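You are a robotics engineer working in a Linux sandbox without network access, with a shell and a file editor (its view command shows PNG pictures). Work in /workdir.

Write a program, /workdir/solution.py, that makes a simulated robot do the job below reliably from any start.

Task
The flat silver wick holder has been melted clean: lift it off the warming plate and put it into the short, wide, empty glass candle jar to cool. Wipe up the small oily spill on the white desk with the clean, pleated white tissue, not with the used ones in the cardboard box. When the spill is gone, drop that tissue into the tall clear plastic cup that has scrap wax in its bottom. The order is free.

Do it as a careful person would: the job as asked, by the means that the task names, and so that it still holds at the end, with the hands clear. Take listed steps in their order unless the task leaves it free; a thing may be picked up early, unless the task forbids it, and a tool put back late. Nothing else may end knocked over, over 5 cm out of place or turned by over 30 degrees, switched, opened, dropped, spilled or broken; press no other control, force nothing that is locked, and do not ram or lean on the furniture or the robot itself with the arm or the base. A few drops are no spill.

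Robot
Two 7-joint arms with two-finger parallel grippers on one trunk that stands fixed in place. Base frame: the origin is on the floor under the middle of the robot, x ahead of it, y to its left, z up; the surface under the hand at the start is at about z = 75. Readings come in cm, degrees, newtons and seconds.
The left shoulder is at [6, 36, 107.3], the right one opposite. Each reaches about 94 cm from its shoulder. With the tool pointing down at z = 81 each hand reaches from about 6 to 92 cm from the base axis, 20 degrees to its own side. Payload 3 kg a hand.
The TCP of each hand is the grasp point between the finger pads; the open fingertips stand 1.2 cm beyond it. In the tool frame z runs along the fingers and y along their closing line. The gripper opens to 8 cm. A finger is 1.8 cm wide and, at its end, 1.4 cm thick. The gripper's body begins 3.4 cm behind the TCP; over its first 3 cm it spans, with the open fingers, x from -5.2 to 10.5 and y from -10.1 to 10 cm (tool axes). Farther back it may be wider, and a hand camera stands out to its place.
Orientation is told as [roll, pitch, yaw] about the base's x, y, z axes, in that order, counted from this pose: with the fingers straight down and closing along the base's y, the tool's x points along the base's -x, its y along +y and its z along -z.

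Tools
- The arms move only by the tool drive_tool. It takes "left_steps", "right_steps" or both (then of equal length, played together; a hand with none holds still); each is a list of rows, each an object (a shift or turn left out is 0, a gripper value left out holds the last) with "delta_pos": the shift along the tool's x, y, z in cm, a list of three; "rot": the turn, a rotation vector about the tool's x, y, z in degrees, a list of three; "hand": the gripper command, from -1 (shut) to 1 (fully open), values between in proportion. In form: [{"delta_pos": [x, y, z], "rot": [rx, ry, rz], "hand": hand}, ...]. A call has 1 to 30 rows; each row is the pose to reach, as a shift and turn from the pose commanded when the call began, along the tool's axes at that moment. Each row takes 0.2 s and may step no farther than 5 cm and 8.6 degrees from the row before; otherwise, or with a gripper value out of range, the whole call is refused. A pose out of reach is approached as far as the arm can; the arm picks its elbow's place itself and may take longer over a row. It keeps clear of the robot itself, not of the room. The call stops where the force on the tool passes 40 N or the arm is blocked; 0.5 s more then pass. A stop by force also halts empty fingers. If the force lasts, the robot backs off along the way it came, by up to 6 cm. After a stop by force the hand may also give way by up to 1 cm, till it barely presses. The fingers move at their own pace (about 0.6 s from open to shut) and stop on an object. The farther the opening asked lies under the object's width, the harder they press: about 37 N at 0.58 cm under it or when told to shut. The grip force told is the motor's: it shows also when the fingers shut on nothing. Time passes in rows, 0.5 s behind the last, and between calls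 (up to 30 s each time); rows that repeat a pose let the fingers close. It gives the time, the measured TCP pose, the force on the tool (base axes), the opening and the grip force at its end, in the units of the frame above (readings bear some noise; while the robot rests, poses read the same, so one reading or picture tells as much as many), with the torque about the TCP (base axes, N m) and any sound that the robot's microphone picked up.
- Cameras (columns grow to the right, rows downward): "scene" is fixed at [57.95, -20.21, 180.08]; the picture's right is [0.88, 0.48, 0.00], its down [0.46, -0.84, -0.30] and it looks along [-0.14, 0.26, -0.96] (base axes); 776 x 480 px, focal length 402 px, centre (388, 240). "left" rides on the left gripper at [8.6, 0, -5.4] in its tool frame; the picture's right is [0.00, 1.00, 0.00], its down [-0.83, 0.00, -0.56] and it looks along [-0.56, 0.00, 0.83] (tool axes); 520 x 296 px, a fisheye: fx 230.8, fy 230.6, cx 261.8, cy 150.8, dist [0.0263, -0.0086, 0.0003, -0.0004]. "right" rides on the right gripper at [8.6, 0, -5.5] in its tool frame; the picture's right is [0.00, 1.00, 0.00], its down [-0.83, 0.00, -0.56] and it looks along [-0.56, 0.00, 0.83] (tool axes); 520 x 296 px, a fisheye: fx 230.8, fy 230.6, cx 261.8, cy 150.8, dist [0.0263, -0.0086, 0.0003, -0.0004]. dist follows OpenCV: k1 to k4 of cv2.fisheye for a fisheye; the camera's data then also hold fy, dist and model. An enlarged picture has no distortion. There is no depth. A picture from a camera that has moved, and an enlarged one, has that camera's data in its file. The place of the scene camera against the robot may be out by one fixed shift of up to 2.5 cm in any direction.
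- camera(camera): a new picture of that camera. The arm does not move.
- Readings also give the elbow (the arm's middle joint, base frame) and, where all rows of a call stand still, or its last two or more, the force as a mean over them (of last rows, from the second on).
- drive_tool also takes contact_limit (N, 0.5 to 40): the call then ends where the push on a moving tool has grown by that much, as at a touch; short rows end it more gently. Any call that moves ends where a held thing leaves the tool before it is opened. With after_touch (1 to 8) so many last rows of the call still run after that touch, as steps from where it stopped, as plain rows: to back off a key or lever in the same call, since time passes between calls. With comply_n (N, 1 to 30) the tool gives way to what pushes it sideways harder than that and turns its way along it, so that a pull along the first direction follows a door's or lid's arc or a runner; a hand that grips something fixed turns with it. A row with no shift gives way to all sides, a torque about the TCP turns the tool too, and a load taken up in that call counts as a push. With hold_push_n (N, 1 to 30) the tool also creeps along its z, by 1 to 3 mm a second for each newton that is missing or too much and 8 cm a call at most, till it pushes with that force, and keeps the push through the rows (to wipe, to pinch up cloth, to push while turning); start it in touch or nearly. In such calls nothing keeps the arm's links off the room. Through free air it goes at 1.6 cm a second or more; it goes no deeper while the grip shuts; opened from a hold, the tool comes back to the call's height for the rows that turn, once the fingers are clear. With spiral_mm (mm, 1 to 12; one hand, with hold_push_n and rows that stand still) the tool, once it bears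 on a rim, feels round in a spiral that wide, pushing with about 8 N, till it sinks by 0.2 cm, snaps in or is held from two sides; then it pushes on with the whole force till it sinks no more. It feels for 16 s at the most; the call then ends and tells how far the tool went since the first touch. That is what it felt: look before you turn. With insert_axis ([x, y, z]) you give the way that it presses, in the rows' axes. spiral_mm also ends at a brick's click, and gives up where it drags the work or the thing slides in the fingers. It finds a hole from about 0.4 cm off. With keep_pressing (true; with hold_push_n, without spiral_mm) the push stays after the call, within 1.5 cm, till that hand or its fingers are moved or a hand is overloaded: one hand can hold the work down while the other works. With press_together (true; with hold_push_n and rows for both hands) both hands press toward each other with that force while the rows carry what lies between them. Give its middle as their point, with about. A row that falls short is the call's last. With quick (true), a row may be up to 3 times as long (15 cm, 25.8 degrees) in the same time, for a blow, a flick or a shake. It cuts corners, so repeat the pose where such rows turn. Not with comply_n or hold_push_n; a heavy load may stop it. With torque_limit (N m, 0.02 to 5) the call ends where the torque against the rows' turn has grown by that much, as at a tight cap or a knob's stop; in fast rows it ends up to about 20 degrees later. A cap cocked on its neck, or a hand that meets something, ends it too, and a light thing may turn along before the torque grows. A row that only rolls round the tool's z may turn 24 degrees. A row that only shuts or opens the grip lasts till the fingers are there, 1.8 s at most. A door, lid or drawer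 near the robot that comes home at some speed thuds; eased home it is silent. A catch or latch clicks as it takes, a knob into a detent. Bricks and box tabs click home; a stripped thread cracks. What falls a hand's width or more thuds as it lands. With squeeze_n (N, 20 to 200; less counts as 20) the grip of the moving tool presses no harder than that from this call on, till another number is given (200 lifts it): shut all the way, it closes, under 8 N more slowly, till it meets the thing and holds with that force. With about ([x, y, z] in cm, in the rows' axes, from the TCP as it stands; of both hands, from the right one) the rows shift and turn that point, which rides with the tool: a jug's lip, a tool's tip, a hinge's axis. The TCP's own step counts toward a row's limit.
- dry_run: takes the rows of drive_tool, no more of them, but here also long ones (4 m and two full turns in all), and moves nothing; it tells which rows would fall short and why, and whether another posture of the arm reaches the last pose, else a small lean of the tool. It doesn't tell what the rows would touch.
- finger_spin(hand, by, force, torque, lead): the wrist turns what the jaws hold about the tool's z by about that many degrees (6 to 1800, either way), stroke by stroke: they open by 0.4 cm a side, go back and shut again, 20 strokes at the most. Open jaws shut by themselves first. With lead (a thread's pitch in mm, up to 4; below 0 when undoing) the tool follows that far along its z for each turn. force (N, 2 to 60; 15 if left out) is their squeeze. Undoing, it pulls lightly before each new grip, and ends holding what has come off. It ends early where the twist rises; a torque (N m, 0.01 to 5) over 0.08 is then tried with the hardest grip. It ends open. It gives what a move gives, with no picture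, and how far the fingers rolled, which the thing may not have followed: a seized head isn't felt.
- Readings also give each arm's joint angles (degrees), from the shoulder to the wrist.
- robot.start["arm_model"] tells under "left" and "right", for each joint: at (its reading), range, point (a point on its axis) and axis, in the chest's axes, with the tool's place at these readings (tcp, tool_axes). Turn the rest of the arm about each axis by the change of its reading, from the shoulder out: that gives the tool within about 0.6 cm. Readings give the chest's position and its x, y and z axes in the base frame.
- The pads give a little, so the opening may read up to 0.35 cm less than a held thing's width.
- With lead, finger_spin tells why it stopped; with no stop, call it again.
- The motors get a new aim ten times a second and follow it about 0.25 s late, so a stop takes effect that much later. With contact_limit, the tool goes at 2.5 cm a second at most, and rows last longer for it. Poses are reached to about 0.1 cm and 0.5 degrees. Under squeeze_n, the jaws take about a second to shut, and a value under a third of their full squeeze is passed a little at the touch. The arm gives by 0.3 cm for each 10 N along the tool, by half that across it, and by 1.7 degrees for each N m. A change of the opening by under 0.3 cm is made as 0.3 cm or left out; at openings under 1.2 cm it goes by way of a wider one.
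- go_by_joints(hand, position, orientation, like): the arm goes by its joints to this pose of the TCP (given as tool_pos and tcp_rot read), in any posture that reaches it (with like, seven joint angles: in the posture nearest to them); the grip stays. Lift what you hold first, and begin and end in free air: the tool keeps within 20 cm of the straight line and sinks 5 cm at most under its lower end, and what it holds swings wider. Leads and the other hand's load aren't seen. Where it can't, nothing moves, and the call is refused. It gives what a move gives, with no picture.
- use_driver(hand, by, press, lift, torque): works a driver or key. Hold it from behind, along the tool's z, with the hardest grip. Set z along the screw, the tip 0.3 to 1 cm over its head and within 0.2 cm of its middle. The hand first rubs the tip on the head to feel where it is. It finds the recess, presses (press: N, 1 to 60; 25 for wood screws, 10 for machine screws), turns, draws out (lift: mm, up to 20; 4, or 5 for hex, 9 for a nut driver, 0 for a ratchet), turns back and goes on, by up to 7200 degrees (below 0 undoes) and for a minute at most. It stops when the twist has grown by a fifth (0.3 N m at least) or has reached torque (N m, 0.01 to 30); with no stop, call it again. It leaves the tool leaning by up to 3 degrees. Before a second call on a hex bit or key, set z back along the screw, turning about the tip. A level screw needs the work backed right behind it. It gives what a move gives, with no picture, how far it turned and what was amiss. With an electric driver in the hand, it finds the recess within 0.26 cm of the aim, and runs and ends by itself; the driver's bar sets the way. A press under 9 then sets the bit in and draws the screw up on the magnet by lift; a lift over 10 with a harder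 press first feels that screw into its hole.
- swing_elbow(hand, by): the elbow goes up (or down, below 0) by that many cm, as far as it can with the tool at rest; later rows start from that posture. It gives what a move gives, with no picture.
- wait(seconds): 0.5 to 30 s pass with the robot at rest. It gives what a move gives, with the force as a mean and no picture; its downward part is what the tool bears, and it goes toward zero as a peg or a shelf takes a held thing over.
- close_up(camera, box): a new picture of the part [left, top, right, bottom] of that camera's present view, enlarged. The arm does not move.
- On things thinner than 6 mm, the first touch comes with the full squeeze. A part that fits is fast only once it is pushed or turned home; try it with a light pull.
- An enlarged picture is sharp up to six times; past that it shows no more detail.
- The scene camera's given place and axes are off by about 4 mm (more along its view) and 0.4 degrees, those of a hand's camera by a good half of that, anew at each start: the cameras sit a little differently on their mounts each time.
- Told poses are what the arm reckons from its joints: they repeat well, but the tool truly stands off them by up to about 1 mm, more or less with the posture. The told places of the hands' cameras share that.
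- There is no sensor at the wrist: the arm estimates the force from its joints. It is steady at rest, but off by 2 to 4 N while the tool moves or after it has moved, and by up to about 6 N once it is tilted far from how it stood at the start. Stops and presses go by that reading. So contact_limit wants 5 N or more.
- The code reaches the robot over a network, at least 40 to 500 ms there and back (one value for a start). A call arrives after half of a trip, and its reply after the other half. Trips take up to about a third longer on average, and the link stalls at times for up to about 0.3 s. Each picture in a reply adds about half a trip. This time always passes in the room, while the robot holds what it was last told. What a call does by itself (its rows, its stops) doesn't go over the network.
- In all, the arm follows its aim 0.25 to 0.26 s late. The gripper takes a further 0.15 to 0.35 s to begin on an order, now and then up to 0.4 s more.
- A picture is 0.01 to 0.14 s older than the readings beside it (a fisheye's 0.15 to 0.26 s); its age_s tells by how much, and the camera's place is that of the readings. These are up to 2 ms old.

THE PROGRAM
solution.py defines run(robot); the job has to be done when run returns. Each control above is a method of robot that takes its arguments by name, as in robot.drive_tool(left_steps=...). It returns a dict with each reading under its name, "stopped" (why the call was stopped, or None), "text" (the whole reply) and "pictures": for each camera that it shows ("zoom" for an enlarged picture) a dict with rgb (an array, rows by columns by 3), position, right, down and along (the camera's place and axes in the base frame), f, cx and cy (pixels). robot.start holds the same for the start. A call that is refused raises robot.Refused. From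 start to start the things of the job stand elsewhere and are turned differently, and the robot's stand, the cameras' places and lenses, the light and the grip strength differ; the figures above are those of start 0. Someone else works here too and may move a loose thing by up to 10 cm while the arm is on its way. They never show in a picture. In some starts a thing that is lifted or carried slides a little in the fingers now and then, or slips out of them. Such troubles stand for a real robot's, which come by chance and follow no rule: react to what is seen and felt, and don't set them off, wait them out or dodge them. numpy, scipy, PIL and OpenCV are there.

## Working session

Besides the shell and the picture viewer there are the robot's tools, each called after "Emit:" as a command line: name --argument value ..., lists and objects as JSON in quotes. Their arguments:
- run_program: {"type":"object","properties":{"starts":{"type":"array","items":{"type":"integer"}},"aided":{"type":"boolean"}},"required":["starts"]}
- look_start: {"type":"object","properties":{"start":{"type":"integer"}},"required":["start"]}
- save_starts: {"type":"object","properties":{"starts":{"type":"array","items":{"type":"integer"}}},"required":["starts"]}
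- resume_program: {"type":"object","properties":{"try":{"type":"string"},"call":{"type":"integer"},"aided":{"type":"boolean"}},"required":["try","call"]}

Start 0 reads:
time: 0.0
left_tool_pos: [60.38, 16.38, 114.29]
left_tcp_rot: [0.0, 0.0, 0.0]
left_wrist_force: [0.0, 0.0, 0.0]
left_ft_torque: [0.0, 0.0, 0.0]
left_grip_width: 8.01
left_grasp_force: 0.1
left_joint angles: [13.6, 3.0, 6.4, 104.1, -0.4, 72.8, 20.1]
left_elbow: [15.39, 32.81, 138.38]
right_tool_pos: [58.07, -27.38, 119.5]
right_tcp_rot: [0.0, 0.0, -0.1]
right_wrist_force: [0.0, 0.0, 0.0]
right_ft_torque: [0.0, 0.0, 0.0]
right_grip_width: 8.01
right_grasp_force: 0.0
right_joint angles: [5.7, -6.3, 3.5, 107.6, 0.4, 78.8, 9.2]
right_elbow: [10.59, -34.99, 139.61]
chest position: [0.02, -0.0, 107.29]
chest axes: [[1.0, 0.0, 0.0], [0.0, 1.0, 0.0], [0.0, 0.0, 1.0]]
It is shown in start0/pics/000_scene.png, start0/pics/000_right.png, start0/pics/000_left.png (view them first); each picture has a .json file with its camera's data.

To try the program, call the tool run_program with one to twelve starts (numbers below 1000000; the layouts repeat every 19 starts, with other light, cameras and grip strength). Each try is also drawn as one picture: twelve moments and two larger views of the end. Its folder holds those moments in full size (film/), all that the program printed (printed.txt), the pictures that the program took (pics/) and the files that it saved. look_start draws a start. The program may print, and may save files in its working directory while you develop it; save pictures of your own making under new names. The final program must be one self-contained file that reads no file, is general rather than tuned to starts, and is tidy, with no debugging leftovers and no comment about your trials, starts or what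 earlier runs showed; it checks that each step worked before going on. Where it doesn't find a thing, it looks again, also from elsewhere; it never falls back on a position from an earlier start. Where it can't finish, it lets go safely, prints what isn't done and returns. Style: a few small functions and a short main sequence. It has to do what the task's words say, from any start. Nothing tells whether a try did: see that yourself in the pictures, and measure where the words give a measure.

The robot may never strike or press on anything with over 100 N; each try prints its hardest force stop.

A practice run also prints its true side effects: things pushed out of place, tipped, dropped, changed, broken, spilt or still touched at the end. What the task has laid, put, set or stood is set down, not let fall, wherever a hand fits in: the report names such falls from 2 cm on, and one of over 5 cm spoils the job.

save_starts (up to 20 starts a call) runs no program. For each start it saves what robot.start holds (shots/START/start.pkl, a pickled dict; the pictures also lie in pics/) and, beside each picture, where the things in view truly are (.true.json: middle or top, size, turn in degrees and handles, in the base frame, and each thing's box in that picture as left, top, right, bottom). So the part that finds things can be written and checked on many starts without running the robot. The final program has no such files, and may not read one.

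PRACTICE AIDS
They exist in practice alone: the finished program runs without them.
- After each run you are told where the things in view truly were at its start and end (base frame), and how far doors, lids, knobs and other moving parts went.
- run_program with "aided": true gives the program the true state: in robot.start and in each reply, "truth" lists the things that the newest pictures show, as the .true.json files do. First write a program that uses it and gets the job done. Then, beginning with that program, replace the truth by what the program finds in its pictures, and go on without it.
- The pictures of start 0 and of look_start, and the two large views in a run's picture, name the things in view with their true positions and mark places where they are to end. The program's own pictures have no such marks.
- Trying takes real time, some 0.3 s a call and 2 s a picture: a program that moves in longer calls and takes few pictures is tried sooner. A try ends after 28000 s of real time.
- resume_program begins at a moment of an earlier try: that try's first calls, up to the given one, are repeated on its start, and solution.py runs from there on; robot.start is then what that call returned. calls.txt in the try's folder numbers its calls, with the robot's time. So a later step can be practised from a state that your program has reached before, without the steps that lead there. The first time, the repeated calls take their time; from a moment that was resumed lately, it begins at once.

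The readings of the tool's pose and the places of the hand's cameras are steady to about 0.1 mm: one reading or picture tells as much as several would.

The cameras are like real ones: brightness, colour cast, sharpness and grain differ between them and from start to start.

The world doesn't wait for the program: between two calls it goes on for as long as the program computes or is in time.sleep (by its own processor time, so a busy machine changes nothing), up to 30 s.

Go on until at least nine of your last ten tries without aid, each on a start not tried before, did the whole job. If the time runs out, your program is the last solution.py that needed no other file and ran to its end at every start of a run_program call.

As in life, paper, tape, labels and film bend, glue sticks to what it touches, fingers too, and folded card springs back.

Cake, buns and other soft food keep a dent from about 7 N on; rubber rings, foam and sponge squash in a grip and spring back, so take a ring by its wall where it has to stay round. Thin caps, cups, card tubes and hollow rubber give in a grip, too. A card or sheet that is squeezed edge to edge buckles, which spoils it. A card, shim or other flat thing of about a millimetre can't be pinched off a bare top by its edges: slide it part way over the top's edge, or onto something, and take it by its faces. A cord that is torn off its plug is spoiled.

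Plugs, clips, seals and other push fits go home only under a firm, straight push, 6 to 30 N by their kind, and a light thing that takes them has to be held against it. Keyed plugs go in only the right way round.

```bash
cd /workdir; ls -laR . | head -50; cat start0/pics/*.json; nproc; free -g; python3 -c "import cv2, scipy, numpy; print(cv2.__version__, scipy.__version__, numpy.__version__)"; pip list 2>/dev/null
```

```text
.:
total 16
drwxr-xr-x  4 agent agent 4096 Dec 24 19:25 .
drwxr-xr-x 22 root  root  4096 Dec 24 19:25 ..
drwxr-xr-x  2 agent agent 4096 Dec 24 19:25 pics
drwxr-xr-x  3 agent agent 4096 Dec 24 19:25 start0

./pics:
total 8
drwxr-xr-x 2 agent agent 4096 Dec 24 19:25 .
drwxr-xr-x 4 agent agent 4096 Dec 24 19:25 ..

./start0:
total 12
drwxr-xr-x 3 agent agent 4096 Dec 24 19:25 .
drwxr-xr-x 4 agent agent 4096 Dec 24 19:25 ..
drwxr-xr-x 2 agent agent 4096 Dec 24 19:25 pics

./start0/pics:
total 1016
drwxr-xr-x 2 agent agent   4096 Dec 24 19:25 .
drwxr-xr-x 3 agent agent   4096 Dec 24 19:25 ..
-rw-r--r-- 1 agent agent    269 Jan  1  1970 000_left.json
-rw-r--r-- 1 agent agent 214033 Jan  1  1970 000_left.png
-rw-r--r-- 1 agent agent    271 Jan  1  1970 000_right.json
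-rw-r--r-- 1 agent agent 203485 Jan  1  1970 000_right.png
-rw-r--r-- 1 agent agent    195 Jan  1  1970 000_scene.json
-rw-r--r-- 1 agent agent 595051 Jan  1  1970 000_scene.png
{"position": [51.8, 16.5, 119.77], "right": [0.0018, 1.0, 0.0001], "down": [0.8268, -0.0015, 0.5625], "along": [0.5625, -0.0009, -0.8268], "f": 230.8, "cx": 261.8, "cy": 150.8, "fy": 230.6, "dist": [0.0263, -0.0086, 0.0003, -0.0004], "model": "fisheye", "age_s": 0.233}{"position": [49.4, -27.49, 124.91], "right": [0.0038, 1.0, 0.0012], "down": [0.8273, -0.0039, 0.5616], "along": [0.5616, -0.0012, -0.8274], "f": 230.8, "cx": 261.8, "cy": 150.8, "fy": 230.6, "dist": [0.0263, -0.0086, 0.0003, -0.0004], "model": "fisheye", "age_s": 0.238}{"position": [57.95, -20.21, 180.08], "right": [0.876, 0.4824, 0.0], "down": [0.4607, -0.8366, -0.2963], "along": [-0.1429, 0.2595, -0.9551], "f": 402.1, "cx": 388.0, "cy": 240.0, "age_s": 0.098}2
               total        used        free      shared  buff/cache   available
Mem:               3           0           3           0           0           3
Swap:              0           0           0
4.12.0 1.16.1 2.3.5
```

View /workdir/start0/pics/000_scene.png

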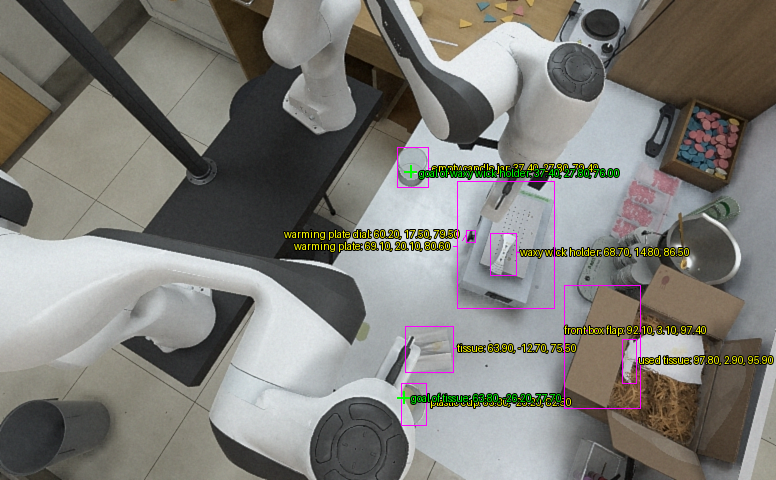

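View /workdir/start0/pics/000_right.png

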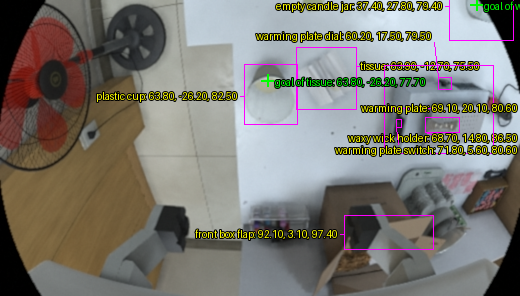

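View /workdir/start0/pics/000_left.png

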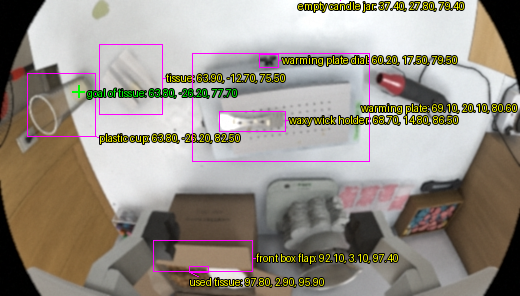

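Emit:
save_starts --starts '[0,1,2,3,4,5,6,7,8,9,10,11,12,13,14,15,16,17,18]'

```text
shots/0: start.pkl, pics/000_scene.true.json, pics/000_right.true.json, pics/000_left.true.json
shots/1: start.pkl, pics/000_scene.true.json, pics/000_right.true.json, pics/000_left.true.json
shots/2: start.pkl, pics/000_scene.true.json, pics/000_right.true.json, pics/000_left.true.json
shots/3: start.pkl, pics/000_scene.true.json, pics/000_right.true.json, pics/000_left.true.json
shots/4: start.pkl, pics/000_scene.true.json, pics/000_right.true.json, pics/000_left.true.json
shots/5: start.pkl, pics/000_scene.true.json, pics/000_right.true.json, pics/000_left.true.json
shots/6: start.pkl, pics/000_scene.true.json, pics/000_right.true.json, pics/000_left.true.json
shots/7: start.pkl, pics/000_scene.true.json, pics/000_right.true.json, pics/000_left.true.json
shots/8: start.pkl, pics/000_scene.true.json, pics/000_right.true.json, pics/000_left.true.json
shots/9: start.pkl, pics/000_scene.true.json, pics/000_right.true.json, pics/000_left.true.json
shots/10: start.pkl, pics/000_scene.true.json, pics/000_right.true.json, pics/000_left.true.json
shots/11: start.pkl, pics/000_scene.true.json, pics/000_right.true.json, pics/000_left.true.json
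shots/12: start.pkl, pics/000_scene.true.json, pics/000_right.true.json, pics/000_left.true.json
shots/13: start.pkl, pics/000_scene.true.json, pics/000_right.true.json, pics/000_left.true.json
shots/14: start.pkl, pics/000_scene.true.json, pics/000_right.true.json, pics/000_left.true.json
shots/15: start.pkl, pics/000_scene.true.json, pics/000_right.true.json, pics/000_left.true.json
shots/16: start.pkl, pics/000_scene.true.json, pics/000_right.true.json, pics/000_left.true.json
shots/17: start.pkl, pics/000_scene.true.json, pics/000_right.true.json, pics/000_left.true.json
shots/18: start.pkl, pics/000_scene.true.json, pics/000_right.true.json, pics/000_left.true.json
```

```bash
cd /workdir; ls shots/0/pics; cat shots/0/pics/000_scene.true.json; echo; python3 -c "
import pickle
s=pickle.load(open('shots/0/start.pkl','rb'))
for k,v in s.items():
    if k=='pictures':
        for c,p in v.items(): print(c,{a:(b if a!='rgb' else b.shape) for a,b in p.items()})
    else: print(k,repr(v))
"
```

```text
000_left.json
000_left.png
000_left.true.json
000_right.json
000_right.png
000_right.true.json
000_scene.json
000_scene.png
000_scene.true.json
{"time_s": 0.0, "things": [{"name": "waxy wick holder", "centre": [68.7, 14.8, 86.5], "size": [10.5, 2.9, 0.8], "yaw": -86.0, "tilt": 1, "foot_top_z": [86.0, 87.0], "box": [490, 233, 516, 275]}, {"name": "empty candle jar", "centre": [37.4, 27.8, 79.4], "size": [8.0, 7.8, 8.8], "yaw": 67.0, "tilt": 0, "foot_top_z": [75.0, 83.8], "box": [397, 147, 428, 187]}, {"name": "tissue", "centre": [63.9, -12.7, 75.5], "corners": [[71.1, -13.8, 75.4], [65.1, -5.5, 75.0], [56.7, -11.7, 75.0], [62.5, -19.8, 75.2]], "top_z": 76.4, "own_corners": [[56.7, -11.7, 75.0], [62.5, -19.8, 75.2], [71.1, -13.8, 75.4], [65.1, -5.5, 75.0]], "lies_open": 0.85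, "box": [405, 326, 453, 372]}, {"name": "plastic cup", "centre": [63.8, -26.2, 82.5], "size": [8.3, 8.1, 15.0], "yaw": -7.0, "tilt": 0, "foot_top_z": [75.0, 90.0], "box": [401, 383, 426, 425]}, {"name": "warming plate dial", "centre": [60.2, 17.5, 79.5], "handles": [[59.9, 17.5, 79.5]], "moves": "turns", "axis": [0.99, 0.14, 0.0], "pivot": [61.2, 17.7, 79.5], "now": 0.0, "shut_open": [0.0, 210.0], "box": [466, 230, 475, 242]}, {"name": "warming plate", "centre": [69.1, 20.1, 80.6], "size": [29.2, 16.2, 11.2], "yaw": -82.0, "tilt": 0, "foot_top_z": [75.0, 86.2], "box": [457, 181, 554, 308]}, {"name": "warming plate switch", "centre": [71.8, 5.6, 80.6], "moves": "turns", "axis": [-0.99, -0.14, 0.0], "pivot": [71.7, 5.7, 80.6], "now": -0.0, "shut_open": [0.0, 24.0]}, {"name": "front box flap", "centre": [92.1, 3.1, 97.4], "handles": [[88.7, 3.0, 97.3]], "moves": "turns", "axis": [0.04, -1.0, 0.0], "pivot": [96.4, 3.3, 97.4], "now": 181.1, "shut_open": [0.0, 200.0], "box": [564, 285, 640, 408]}, {"name": "used tissue", "centre": [97.8, 2.9, 95.9], "corners": [[101.2, -0.5, 94.3], [97.9, 7.5, 95.4], [96.8, 6.2, 95.9], [97.7, 0.6, 96.3]], "top_z": 98.5, "own_corners": [[95.9, 3.3, 98.5], [96.5, 1.3, 97.9], [101.2, -0.5, 94.3], [97.9, 7.5, 95.4]], "lies_open": 0.9, "box": [622, 339, 636, 383]}]}
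stopped None
text 'time: 0.0\nleft_tool_pos: [60.38, 16.38, 114.29]\nleft_tcp_rot: [0.0, 0.0, 0.0]\nleft_wrist_force: [0.0, 0.0, 0.0]\nleft_ft_torque: [0.0, 0.0, 0.0]\nleft_grip_width: 8.01\nleft_grasp_force: 0.1\nleft_joint angles: [13.6, 3.0, 6.4, 104.1, -0.4, 72.8, 20.1]\nleft_elbow: [15.39, 32.81, 138.38]\nright_tool_pos: [58.07, -27.38, 119.5]\nright_tcp_rot: [0.0, 0.0, -0.1]\nright_wrist_force: [0.0, 0.0, 0.0]\nright_ft_torque: [0.0, 0.0, 0.0]\nright_grip_width: 8.01\nright_grasp_force: 0.0\nright_joint angles: [5.7, -6.3, 3.5, 107.6, 0.4, 78.8, 9.2]\nright_elbow: [10.59, -34.99, 139.61]\nchest position: [0.02, -0.0, 107.29]\nchest axes: [[1.0, 0.0, 0.0], [0.0, 1.0, 0.0], [0.0, 0.0, 1.0]]'
time 0.0
left_tool_pos [60.38, 16.38, 114.29]
left_tcp_rot [0.0, 0.0, 0.0]
left_wrist_force [0.0, 0.0, 0.0]
left_ft_torque [0.0, 0.0, 0.0]
left_grip_width 8.01
left_grasp_force 0.1
left_joint angles [13.6, 3.0, 6.4, 104.1, -0.4, 72.8, 20.1]
left_elbow [15.39, 32.81, 138.38]
right_tool_pos [58.07, -27.38, 119.5]
right_tcp_rot [0.0, 0.0, -0.1]
right_wrist_force [0.0, 0.0, 0.0]
right_ft_torque [0.0, 0.0, 0.0]
right_grip_width 8.01
right_grasp_force 0.0
right_joint angles [5.7, -6.3, 3.5, 107.6, 0.4, 78.8, 9.2]
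right_elbow [10.59, -34.99, 139.61]
chest position [0.02, -0.0, 107.29]
chest axes [[1.0, 0.0, 0.0], [0.0, 1.0, 0.0], [0.0, 0.0, 1.0]]
scene {'position': array([ 57.95, -20.21, 180.08]), 'right': array([0.876 , 0.4824, 0.    ]), 'down': array([ 0.4607, -0.8366, -0.2963]), 'along': array([-0.1429,  0.2595, -0.9551]), 'f': 402.1, 'cx': 388.0, 'cy': 240.0, 'age_s': 0.098, 'rgb': (480, 776, 3)}
right {'position': array([ 49.4 , -27.49, 124.91]), 'right': array([0.0038, 1.    , 0.0012]), 'down': array([ 0.8273, -0.0039,  0.5616]), 'along': array([ 0.5616, -0.0012, -0.8274]), 'f': 230.8, 'cx': 261.8, 'cy': 150.8, 'fy': 230.6, 'dist': array([ 0.0263, -0.0086,  0.0003, -0.0004]), 'model': 'fisheye', 'age_s': 0.238, 'rgb': (296, 520, 3)}
left {'position': array([ 51.8 ,  16.5 , 119.77]), 'right': array([1.8e-03, 1.0e+00, 1.0e-04]), 'down': array([ 0.8268, -0.0015,  0.5625]), 'along': array([ 0.5625, -0.0009, -0.8268]), 'f': 230.8, 'cx': 261.8, 'cy': 150.8, 'fy': 230.6, 'dist': array([ 0.0263, -0.0086,  0.0003, -0.0004]), 'model': 'fisheye', 'age_s': 0.233, 'rgb': (296, 520, 3)}
arm_model {'left': {'at': [13.6, 3.04, 6.39, 104.12, -0.36, 72.83, 20.09], 'range': [[-164.0, 164.0], [-99.0, 99.0], [-164.0, 164.0], [6.0, 174.0], [-164.0, 164.0], [-33.0, 179.0], [-209.0, 119.0]], 'point': [[6.0, 36.0, 0.0], [6.0, 36.0, 0.0], [7.63, 35.61, 31.56], [15.37, 32.79, 31.12], [52.13, 19.4, 27.68], [52.13, 19.4, 27.68], [60.4, 16.38, 16.99]], 'axis': [[0.0, 0.0, -1.0], [0.2351, 0.972, 0.0], [-0.0515, 0.0125, -0.9986], [0.3416, 0.9398, -0.0059], [-0.8975, 0.3281, 0.2948], [0.3434, 0.9392, 0.0], [-0.0004, 0.0001, 1.0]], 'slides': [False, False, False, False, False, False, False], 'tcp': [60.41, 16.38, 6.99], 'tool_axes': [[-1.0, -0.0002, -0.0004], [-0.0001, 1.0, -0.0001], [0.0004, -0.0001, -1.0]]},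 'right': {'at': [5.65, -6.32, 3.53, 107.57, 0.45, 78.78, 9.16], 'range': [[-164.0, 164.0], [-99.0, 99.0], [-164.0, 164.0], [6.0, 174.0], [-164.0, 164.0], [-33.0, 179.0], [-209.0, 119.0]], 'point': [[6.0, -36.0, 0.0], [6.0, -36.0, 0.0], [2.54, -36.34, 31.41], [10.63, -35.03, 32.31], [49.4, -28.77, 32.91], [49.4, -28.77, 32.91], [58.09, -27.38, 22.2]], 'axis': [[0.0, 0.0, 1.0], [-0.0985, 0.9951, 0.0], [-0.1095, -0.0108, 0.9939], [-0.1593, 0.9872, -0.0068], [0.9684, 0.1549, -0.1953], [-0.1577, 0.9875, 0.0009], [-0.0007, 0.0008, -1.0]], 'slides': [False, False, False, False, False, False, False], 'tcp': [58.08, -27.37, 12.2], 'tool_axes': [[-1.0, 0.0015, 0.0007], [0.0015, 1.0, 0.0008], [-0.0007, 0.0008, -1.0]]}}
```

```bash
cd /workdir; mkdir -p viz; python3 -c "
import pickle,cv2,numpy as np
ims=[]
for i in range(19):
    s=pickle.load(open(f'shots/{i}/start.pkl','rb'))
    im=s['pictures']['scene']['rgb'][:,:,::-1].copy()
    cv2.putText(im,str(i),(10,30),0,1,(0,0,255),2)
    ims.append(im)
ims.append(np.zeros_like(ims[0]))
for k in range(5):
    a=ims[4*k:4*k+4]
    cv2.imwrite(f'viz/sc{k}.png',np.vstack([np.hstack(a[:2]),np.hstack(a[2:])]))
"
```

```text
(no output)
```

View /workdir/viz/sc0.png

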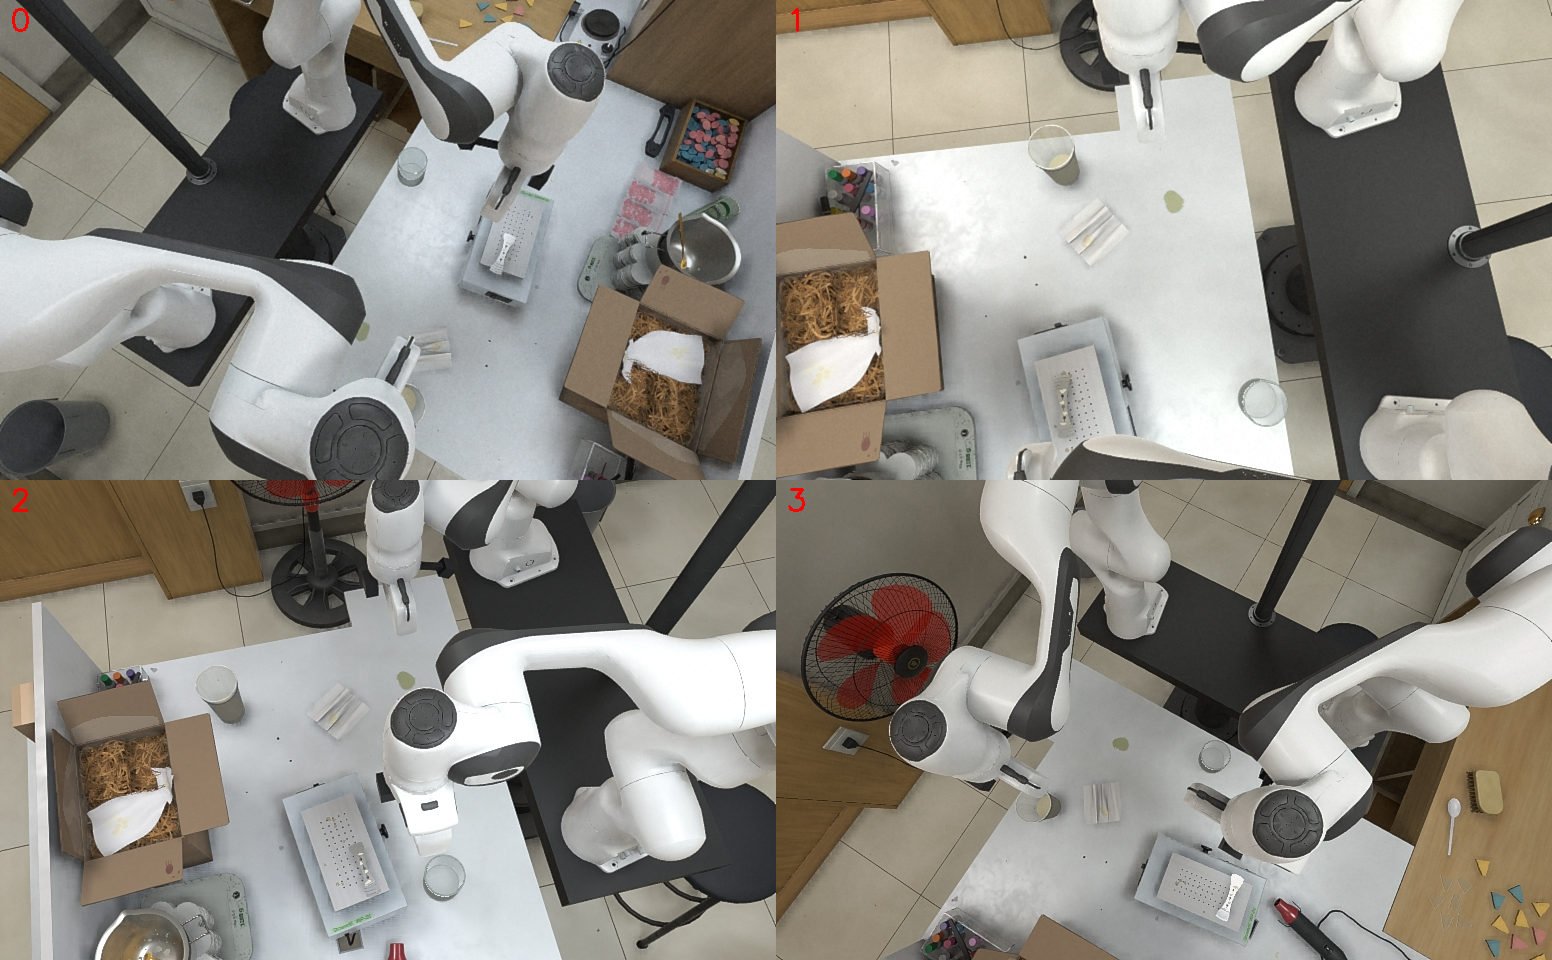

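View /workdir/viz/sc1.png

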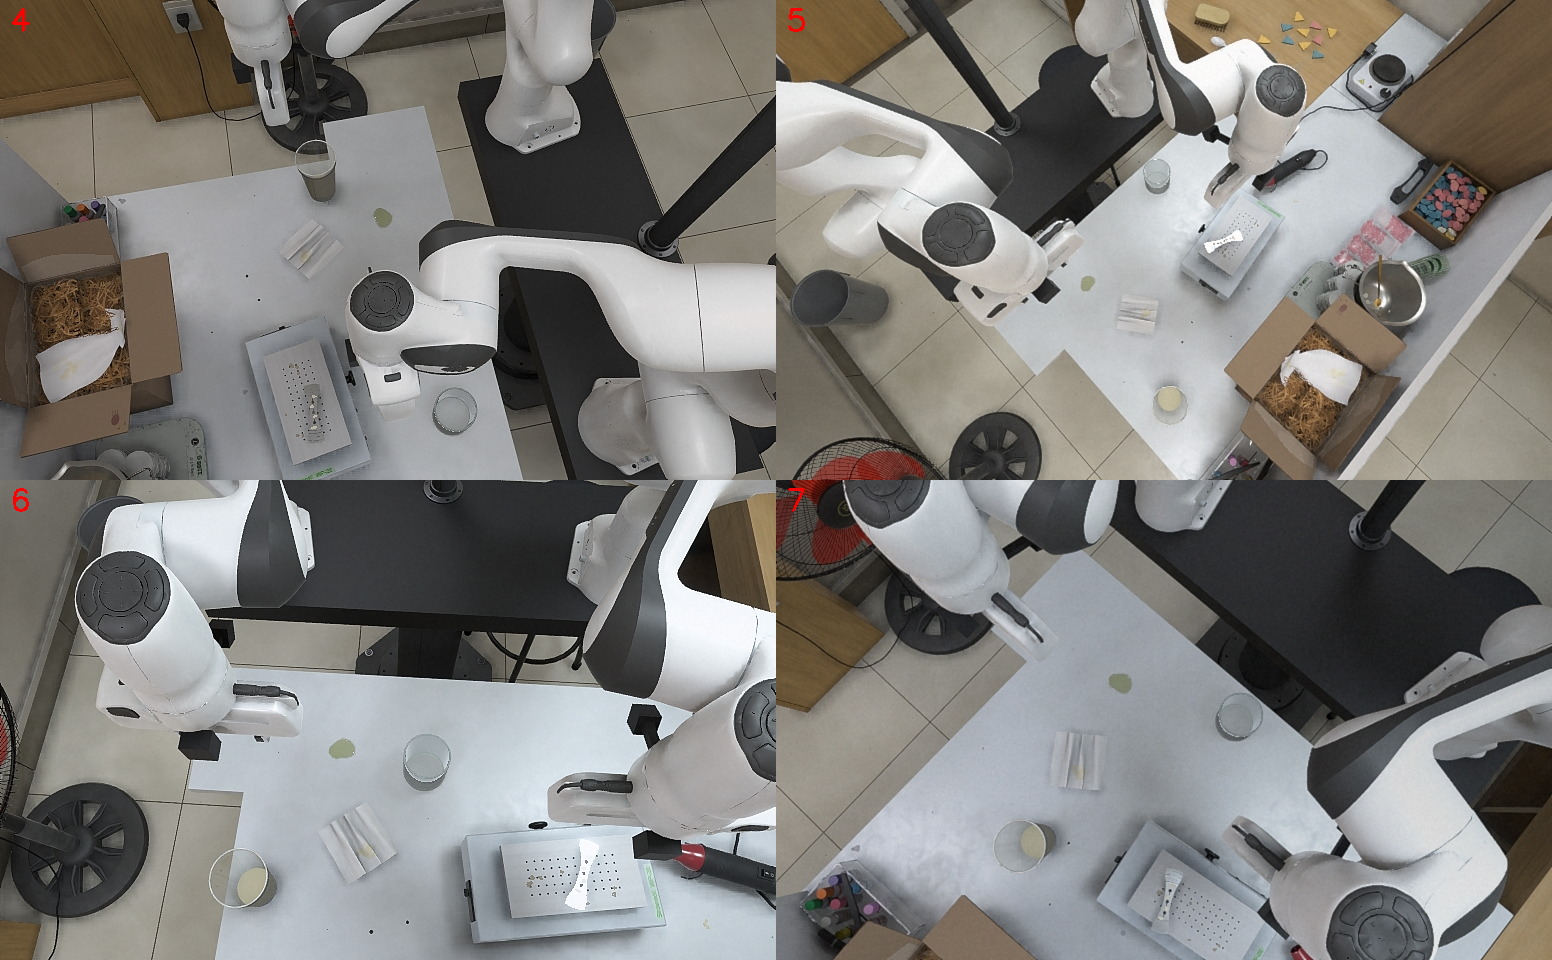

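View /workdir/viz/sc2.png

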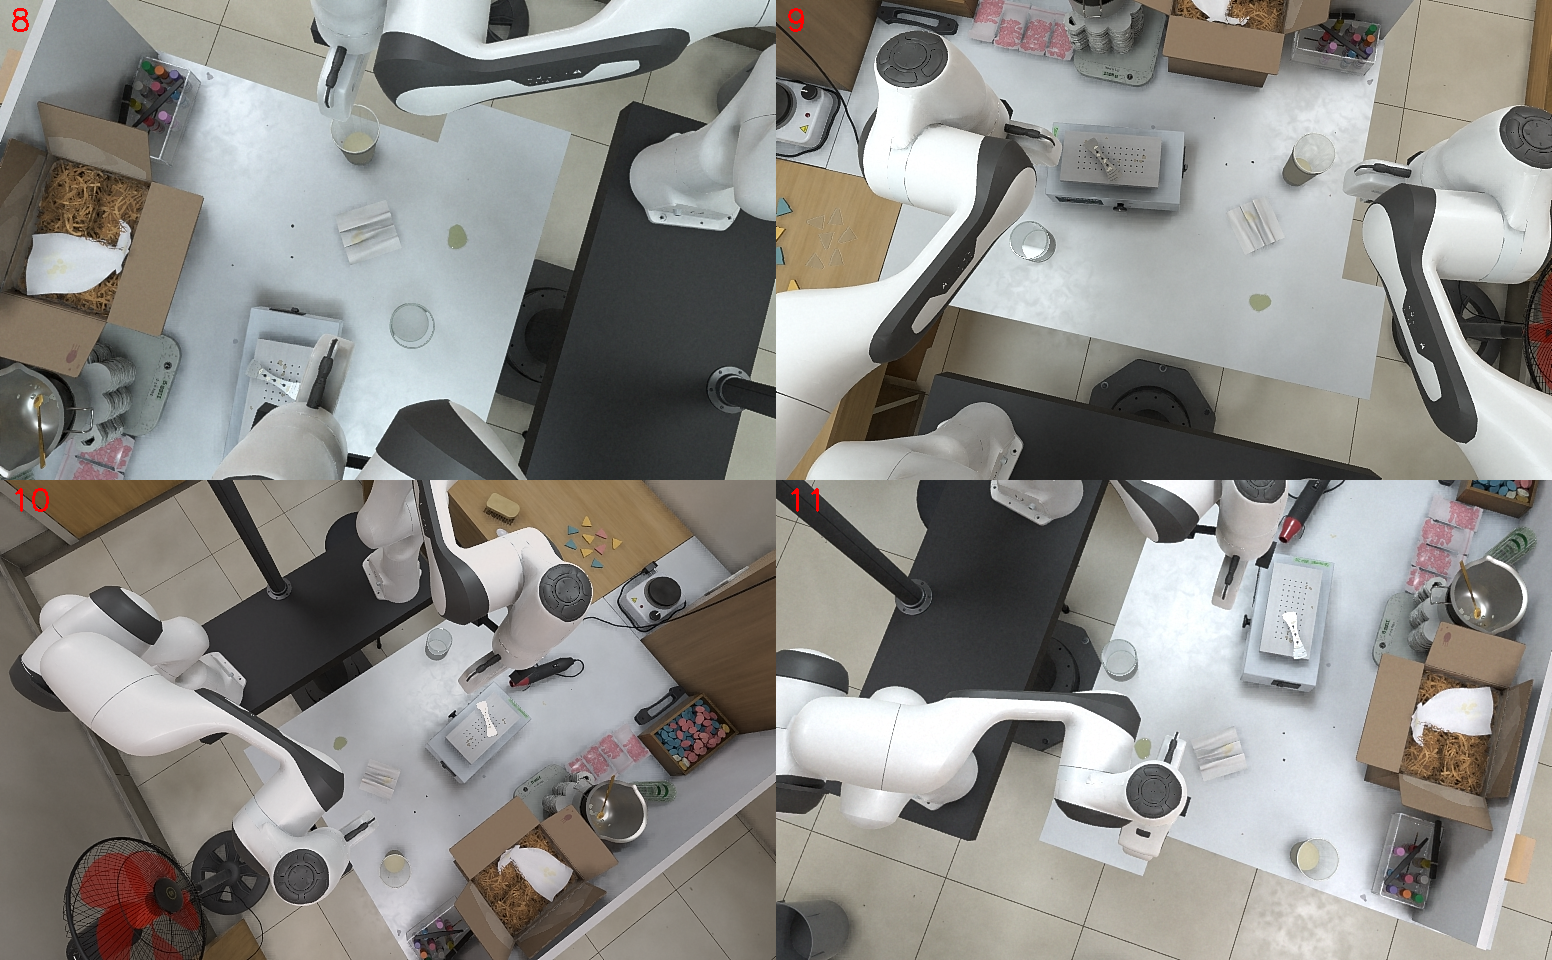

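```bash
cd /workdir; python3 -c "
import pickle,json,numpy as np
for i in range(19):
    s=pickle.load(open(f'shots/{i}/start.pkl','rb'))
    T={}
    for c in ['scene','left','right']:
        for t in json.load(open(f'shots/{i}/pics/000_{c}.true.json'))['things']: T[t['name']]=t
    print(i,'L',s['left_tool_pos'],s['left_tcp_rot'],'R',s['right_tool_pos'],s['right_tcp_rot'],'cam',s['pictures']['scene']['position'],s['pictures']['scene']['f'],'chest',s['chest position'])
    o=''
    for n in ['waxy wick holder','warming plate','empty candle jar','plastic cup','tissue']:
        t=T.get(n)
        if t is None: o+=f' | {n} none'; continue
        o+=f\" | {n.split()[-1]} {t['centre']} {t.get('yaw','')} {t.get('size','')}\"
    print('   ',o)
    ex=set(T)-{'waxy wick holder','warming plate','empty candle jar','plastic cup','tissue','warming plate dial','warming plate switch','front box flap','used tissue'}
    if ex: print(ex)
"
```

```text
0 L [60.38, 16.38, 114.29] [0.0, 0.0, 0.0] R [58.07, -27.38, 119.5] [0.0, 0.0, -0.1] cam [ 57.95 -20.21 180.08] 402.1 chest [0.02, -0.0, 107.29]
     | holder [68.7, 14.8, 86.5] -86.0 [10.5, 2.9, 0.8] | plate [69.1, 20.1, 80.6] -82.0 [29.2, 16.2, 11.2] | jar [37.4, 27.8, 79.4] 67.0 [8.0, 7.8, 8.8] | cup [63.8, -26.2, 82.5] -7.0 [8.3, 8.1, 15.0] | tissue [63.9, -12.7, 75.5]  
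1 L [61.62, 30.0, 120.45] [0.1, 0.1, 0.0] R [45.76, -23.36, 114.94] [0.0, -0.1, 0.1] cam [ 46.    12.04 184.84] 551.8 chest [-0.0, -0.01, 107.29]
     | holder [66.0, 19.7, 86.6] 90.0 [10.5, 2.9, 0.8] | plate [64.1, 20.1, 80.6] -82.0 [29.2, 16.2, 11.2] | jar [31.1, 23.9, 79.4] -26.0 [8.0, 7.8, 8.8] | cup [63.5, -26.1, 82.5] -79.0 [8.3, 8.1, 15.0] | tissue [58.9, -12.7, 75.5]  
{'left box flap'}
2 L [46.68, 32.45, 120.34] [0.0, 0.0, 0.0] R [40.6, -6.19, 111.24] [0.0, 0.1, -0.1] cam [ 57.71  58.9  213.12] 659.4 chest [-0.0, 0.0, 107.31]
     | holder [55.7, 35.3, 86.6] -81.0 [10.5, 2.9, 0.8] | plate [59.1, 30.1, 80.6] -82.0 [29.2, 16.2, 11.2] | jar [40.8, 39.5, 79.4] 175.0 [8.0, 7.8, 8.8] | cup [77.5, -8.0, 82.5] -84.0 [8.3, 8.1, 15.0] | tissue [53.9, -2.7, 75.5]  
3 L [49.07, 15.43, 115.76] [0.0, 0.0, 0.0] R [60.46, -25.66, 112.77] [0.0, 0.0, 0.0] cam [ 55.69   5.33 183.94] 385.6 chest [0.0, -0.0, 107.3]
     | holder [62.0, 26.6, 86.6] 4.0 [10.5, 2.9, 0.8] | plate [64.1, 20.1, 80.6] -82.0 [29.2, 16.2, 11.2] | jar [33.1, 8.0, 79.4] -28.0 [8.0, 7.8, 8.8] | cup [67.0, -24.5, 82.5] 171.0 [8.3, 8.1, 15.0] | tissue [58.9, -12.7, 75.5]  
{'right box flap'}
4 L [49.1, 21.39, 111.3] [-0.1, -0.1, 0.1] R [58.13, -24.06, 118.32] [-0.1, 0.0, 0.0] cam [ 51.52  42.95 207.53] 650.9 chest [-0.01, 0.01, 107.27]
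     | holder [62.7, 23.6, 86.6] -94.0 [10.5, 2.9, 0.8] | plate [64.1, 20.1, 80.6] -82.0 [29.2, 16.2, 11.2] | jar [37.1, 27.8, 79.4] 10.0 [8.0, 7.8, 8.8] | cup [54.1, -26.3, 82.5] -22.0 [8.3, 8.1, 15.0] | tissue [58.9, -12.7, 75.5]  
5 L [58.41, 20.7, 114.11] [0.0, 0.0, 0.0] R [47.29, -20.78, 119.39] [0.0, 0.0, -0.1] cam [ 69.9  -14.91 185.59] 380.5 chest [0.0, -0.02, 107.3]
     | holder [62.7, 17.0, 86.6] -113.0 [10.5, 2.9, 0.8] | plate [64.1, 20.1, 80.6] -82.0 [29.2, 16.2, 11.2] | jar [34.2, 19.8, 79.4] 24.0 [8.0, 7.8, 8.8] | cup [80.8, -22.1, 82.5] 146.0 [8.3, 8.1, 15.0] | tissue [58.9, -12.7, 75.5]  
{'left box flap'}
6 L [66.05, 19.46, 112.8] [-0.1, 0.1, 0.1] R [58.37, -27.39, 112.78] [0.1, 0.0, 0.0] cam [ 82.44  -7.38 177.29] 588.3 chest [0.0, 0.01, 107.28]
     | holder [68.5, 22.3, 86.6] -16.0 [10.5, 2.9, 0.8] | plate [69.1, 20.1, 80.6] -82.0 [29.2, 16.2, 11.2] | jar [50.3, -1.7, 79.4] 36.0 [8.0, 7.8, 8.8] | cup [72.6, -28.7, 82.5] -44.0 [8.3, 8.1, 15.0] | tissue [63.9, -12.7, 75.5]  
{'left box flap', 'pressed bale of shredded paper'}
7 L [51.06, 22.49, 111.87] [0.0, 0.0, -0.1] R [49.89, -26.09, 113.97] [0.0, 0.0, 0.0] cam [ 55.71   6.81 179.53] 537.6 chest [0.0, 0.0, 107.29]
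     | holder [65.6, 16.1, 86.6] 27.0 [10.5, 2.9, 0.8] | plate [64.1, 20.1, 80.6] -82.0 [29.2, 16.2, 11.2] | jar [33.1, 5.0, 79.4] 178.0 [8.0, 7.8, 8.8] | cup [74.6, -7.8, 82.5] -120.0 [8.3, 8.1, 15.0] | tissue [58.9, -12.7, 75.5]  
{'heat gun'}
8 L [55.12, 18.12, 119.35] [0.0, 0.2, 0.0] R [64.62, -25.97, 111.36] [0.0, 0.0, 0.0] cam [ 50.67   1.07 180.31] 546.0 chest [-0.01, 0.01, 107.29]
     | holder [65.4, 22.2, 86.6] -9.0 [10.5, 2.9, 0.8] | plate [64.1, 25.1, 80.6] -82.0 [29.2, 16.2, 11.2] | jar [45.8, 6.6, 79.4] 113.0 [8.0, 7.8, 8.8] | cup [65.5, -22.5, 82.5] 140.0 [8.3, 8.1, 15.0] | tissue [58.9, -7.7, 75.5]  
{'right box flap'}
9 L [58.78, 32.94, 111.51] [0.0, 0.0, 0.0] R [63.91, -28.08, 111.75] [0.0, 0.0, 0.0] cam [ 37.93   2.76 184.9 ] 492.8 chest [-0.01, -0.01, 107.3]
     | holder [68.1, 22.5, 86.6] 49.0 [10.5, 2.9, 0.8] | plate [69.1, 20.1, 80.6] -82.0 [29.2, 16.2, 11.2] | jar [48.7, 34.0, 79.4] -36.0 [8.0, 7.8, 8.8] | cup [77.6, -19.4, 82.5] 48.0 [8.3, 8.1, 15.0] | tissue [63.9, -12.7, 75.5]  
{'heat gun switch', 'heat gun'}
10 L [55.28, 24.72, 121.14] [0.0, 0.0, 0.0] R [65.74, -22.35, 113.53] [0.0, 0.0, 0.0] cam [ 61.87  -6.72 189.82] 358.0 chest [0.02, 0.01, 107.31]
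     | holder [62.3, 28.2, 86.6] 162.0 [10.5, 2.9, 0.8] | plate [64.1, 25.1, 80.6] -82.0 [29.2, 16.2, 11.2] | jar [33.7, 32.2, 79.4] -93.0 [8.0, 7.8, 8.8] | cup [81.4, -17.6, 82.5] -48.0 [8.3, 8.1, 15.0] | tissue [58.9, -7.7, 75.5]  
{'right box flap'}
11 L [54.94, 14.09, 118.67] [0.0, 0.0, 0.0] R [54.71, -27.58, 113.25] [0.0, 0.0, 0.0] cam [ 58.76 -30.48 224.85] 659.4 chest [0.02, 0.0, 107.32]
     | holder [71.0, 15.7, 86.6] -58.0 [10.5, 2.9, 0.8] | plate [69.1, 20.1, 80.6] -82.0 [29.2, 16.2, 11.2] | jar [36.1, -0.3, 79.4] 53.0 [8.0, 7.8, 8.8] | cup [88.5, -28.3, 82.5] -124.0 [8.3, 8.1, 15.0] | tissue [63.9, -12.7, 75.5]  
12 L [53.11, 13.87, 120.03] [0.0, 0.0, 0.0] R [55.92, -25.73, 118.36] [0.0, 0.0, 0.0] cam [ 61.36  -5.25 192.38] 426.3 chest [-0.01, -0.01, 107.28]
     | holder [68.7, 26.9, 86.6] 8.0 [10.5, 2.9, 0.8] | plate [69.1, 20.1, 80.6] -82.0 [29.2, 16.2, 11.2] | jar [38.3, -5.0, 79.4] -48.0 [8.0, 7.8, 8.8] | cup [88.7, -25.7, 82.5] -110.0 [8.3, 8.1, 15.0] | tissue [63.9, -12.7, 75.5]  
13 L [53.88, 21.27, 114.08] [0.0, 0.0, 0.0] R [58.97, -35.35, 121.14] [0.0, 0.0, 0.0] cam [ 50.8  -15.36 183.56] 610.7 chest [-0.0, 0.0, 107.29]
     | holder [69.4, 15.1, 86.6] 155.0 [10.5, 2.9, 0.8] | plate [69.1, 20.1, 80.6] -82.0 [29.2, 16.2, 11.2] | jar [42.1, 2.5, 79.4] 55.0 [8.0, 7.8, 8.8] | cup [80.8, -24.9, 82.5] -16.0 [8.3, 8.1, 15.0] | tissue [63.9, -12.7, 75.5]  
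14 L [50.99, 22.42, 113.26] [0.0, 0.0, 0.0] R [50.33, -22.02, 122.04] [0.0, 0.0, 0.0] cam [ 69.19  35.53 213.92] 659.4 chest [0.02, -0.0, 107.31]
     | holder [67.8, 23.2, 86.6] -167.0 [10.5, 2.9, 0.8] | plate [69.1, 20.1, 80.6] -82.0 [29.2, 16.2, 11.2] | jar [49.1, 30.0, 79.4] 28.0 [8.0, 7.8, 8.8] | cup [77.3, -16.9, 82.5] -178.0 [8.3, 8.1, 15.0] | tissue [63.9, -12.7, 75.5]  
15 L [49.11, 18.94, 117.47] [0.1, 0.1, 0.0] R [51.28, -23.52, 111.35] [0.0, -0.1, 0.1] cam [ 78.34  18.18 179.76] 631.1 chest [-0.0, 0.02, 107.31]
     | holder [62.3, 17.9, 86.6] 71.0 [10.5, 2.9, 0.8] | plate [64.1, 20.1, 80.6] -82.0 [29.2, 16.2, 11.2] | jar [41.6, 24.4, 79.4] -45.0 [8.0, 7.8, 8.8] | cup [78.1, -20.8, 82.5] 107.0 [8.3, 8.1, 15.0] | tissue [58.9, -12.7, 75.5]  
16 L [51.22, 21.49, 116.45] [0.0, 0.0, 0.0] R [48.24, -28.04, 117.84] [0.0, 0.0, 0.0] cam [ 71.71 -38.96 215.3 ] 604.7 chest [-0.0, -0.02, 107.3]
     | holder [64.9, 15.2, 86.6] -149.0 [10.5, 2.9, 0.8] | plate [64.1, 20.1, 80.6] -82.0 [29.2, 16.2, 11.2] | jar [46.3, 14.5, 79.4] -81.0 [8.0, 7.8, 8.8] | cup [78.8, -29.2, 82.5] 150.0 [8.3, 8.1, 15.0] | tissue [58.9, -12.7, 75.5]  
17 L [57.52, 16.52, 117.52] [0.2, -0.1, 0.0] R [53.84, -24.61, 116.11] [0.0, 0.0, 0.0] cam [ 53.9   -4.34 181.81] 478.3 chest [0.01, -0.03, 107.31]
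     | holder [69.8, 23.3, 86.6] -122.0 [10.5, 2.9, 0.8] | plate [69.1, 20.1, 80.6] -82.0 [29.2, 16.2, 11.2] | jar [37.6, 2.3, 79.4] 99.0 [8.0, 7.8, 8.8] | cup [77.1, -10.4, 82.5] 142.0 [8.3, 8.1, 15.0] | tissue [63.9, -12.7, 75.5]  
18 L [49.91, 23.58, 118.96] [0.0, 0.0, 0.0] R [56.3, -23.92, 113.4] [-0.1, 0.0, 0.0] cam [ 72.81  26.24 176.42] 594.4 chest [-0.01, -0.01, 107.3]
     | holder [66.8, 17.7, 86.6] -80.0 [10.5, 2.9, 0.8] | plate [64.1, 20.1, 80.6] -82.0 [29.2, 16.2, 11.2] | jar [45.9, 27.3, 79.4] 45.0 [8.0, 7.8, 8.8] | cup [71.8, -17.4, 82.5] -26.0 [8.3, 8.1, 15.0] | tissue [58.9, -12.7, 75.5]  
```

```bash
cd /workdir; cat > lib0.py <<'EOF'
import numpy as np, cv2, pickle
from scipy.spatial.transform import Rotation as Rot
R0=np.diag([-1.,1,-1])
def rot_of(rpy): return Rot.from_euler('xyz',rpy,degrees=True).as_matrix()@R0
def rpy_of(R): return Rot.from_matrix(R@R0).as_euler('xyz',degrees=True)
class Bot:
    def __init__(s,robot):
        s.r=robot; s.last=robot.start; s.truth={}
        s.note(robot.start)
    def note(s,rep):
        if 'left_tool_pos' in rep: s.last=rep
        for t in rep.get('truth',[]) if isinstance(rep.get('truth',[]),list) else rep['truth']['things']: s.truth[t['name']]=t
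        return rep
    def pose(s,h): return np.array(s.last[h+'_tool_pos']),rot_of(s.last[h+'_tcp_rot'])
    def rows(s,h,p,R,n=None,step=4.,ang=7.):
        p0,Rr=s.pose(h)
        d=Rr.T@(np.array(p)-p0); rv=Rot.from_matrix(Rr.T@R).as_rotvec(degrees=True)
        n=n or max(1,int(np.ceil(max(np.linalg.norm(d)/step,np.linalg.norm(rv)/ang))))
        return [dict(delta_pos=(d*k/n).tolist(),rot=(rv*k/n).tolist()) for k in range(1,n+1)]
    def move(s,h,p,R=None,step=4.,ang=7.,hand=None,**kw):
        if R is None: R=s.pose(h)[1]
        while True:
            rows=s.rows(h,p,R,step=step,ang=ang)
            if hand is not None:
                for r in rows: r['hand']=hand
            rep=s.note(s.r.drive_tool(**{h+'_steps':rows[:30]},**kw))
            if len(rows)<=30 or rep['stopped']: break
        q,Q=s.pose(h)
        print(h,'to',np.round(p,1),'at',q,rep[h+'_tcp_rot'],'F',rep[h+'_wrist_force'],'w',rep[h+'_grip_width'],'t',rep['time'],rep['stopped'],list(rep.get('pictures',{})))
        return rep
    def grip(s,h,width,**kw):
        rep=s.note(s.r.drive_tool(**{h+'_steps':[dict(hand=float(np.clip(width/4-1,-1,1)))]},**kw))
        print(h,'grip',width,rep[h+'_grip_width'],rep[h+'_grasp_force'],rep['stopped'])
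        return rep
    def cam(s,c):
        return s.note(s.r.camera(camera=c))['pictures'][c]
    def zoom(s,c,box):
        return s.note(s.r.close_up(camera=c,box=[int(round(b)) for b in box]))['pictures']['zoom']
def project(pic,P):
    d=np.asarray(P,float)-pic['position']
    x,y,z=d@pic['right'],d@pic['down'],d@pic['along']
    if pic.get('model')=='fisheye':
        r=np.hypot(x,y)+1e-9; th=np.arctan2(r,z); k=pic['dist']; t2=th*th
        td=th*(1+t2*(k[0]+t2*(k[1]+t2*(k[2]+t2*k[3]))))
        return np.stack([pic['cx']+pic['f']*td*x/r,pic['cy']+pic['fy']*td*y/r],-1)
    return np.stack([pic['cx']+pic['f']*x/z,pic['cy']+pic.get('fy',pic['f'])*y/z],-1)
def zoom_at(b,c,pic,P,half):
    u,v=project(pic,P); 
    h=half*pic['f']/np.linalg.norm(np.array(P)-pic['position'])
    H,W=pic['rgb'].shape[:2]
    return b.zoom(c,[max(0,u-h*1.3),max(0,v-h),min(W,u+h*1.3),min(H,v+h)])
EOF
cat > mk.sh <<'EOF'
#!/bin/bash
cat lib0.py $1 > solution.py
EOF
chmod +x mk.sh
cat > e1.py <<'EOF'
def run(robot):
    b=Bot(robot); print(type(robot.start['truth']), robot.start['truth'] if not isinstance(robot.start['truth'],list) else robot.start['truth'][:1])
    print([m for m in dir(robot) if not m.startswith('_')])
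    rep=b.move('left',[35,55,120],R0); print(rep['text']); print(rep.keys())
    b.move('right',[35,-55,120],R0)
    sc=b.cam('scene'); T=dict(b.truth)
    for n in ['waxy wick holder','empty candle jar','plastic cup','tissue']:
        z=zoom_at(b,'scene',sc,T[n]['centre'],9)
        print(n,{k:(v if k!='rgb' else v.shape) for k,v in z.items()})
    tc=np.array(T['tissue']['centre'])
    zoom_at(b,'scene',sc,tc+[-15,-3,0],9)
    hc=np.array(T['waxy wick holder']['centre'])
    b.move('left',hc+[0,0,10],R0); p=b.cam('left'); zoom_at(b,'left',p,hc,7)
    b.move('left',hc+[-6,0,5],rot_of([0,-25,0])); p=b.cam('left'); zoom_at(b,'left',p,hc,6)
    jc=np.array(T['empty candle jar']['centre'])
    b.move('left',hc+[0,0,15],R0)
    b.move('left',jc+[3,0,15],R0); p=b.cam('left'); zoom_at(b,'left',p,jc,7)
    b.move('left',[35,55,120],R0)
    b.move('right',tc+[0,0,30],R0); p=b.cam('right')
    b.move('right',tc+[0,5,19],R0); p=b.cam('right'); zoom_at(b,'right',p,tc,8)
    print(b.truth['tissue'])
EOF
./mk.sh e1.py
```

```text
(no output)
```

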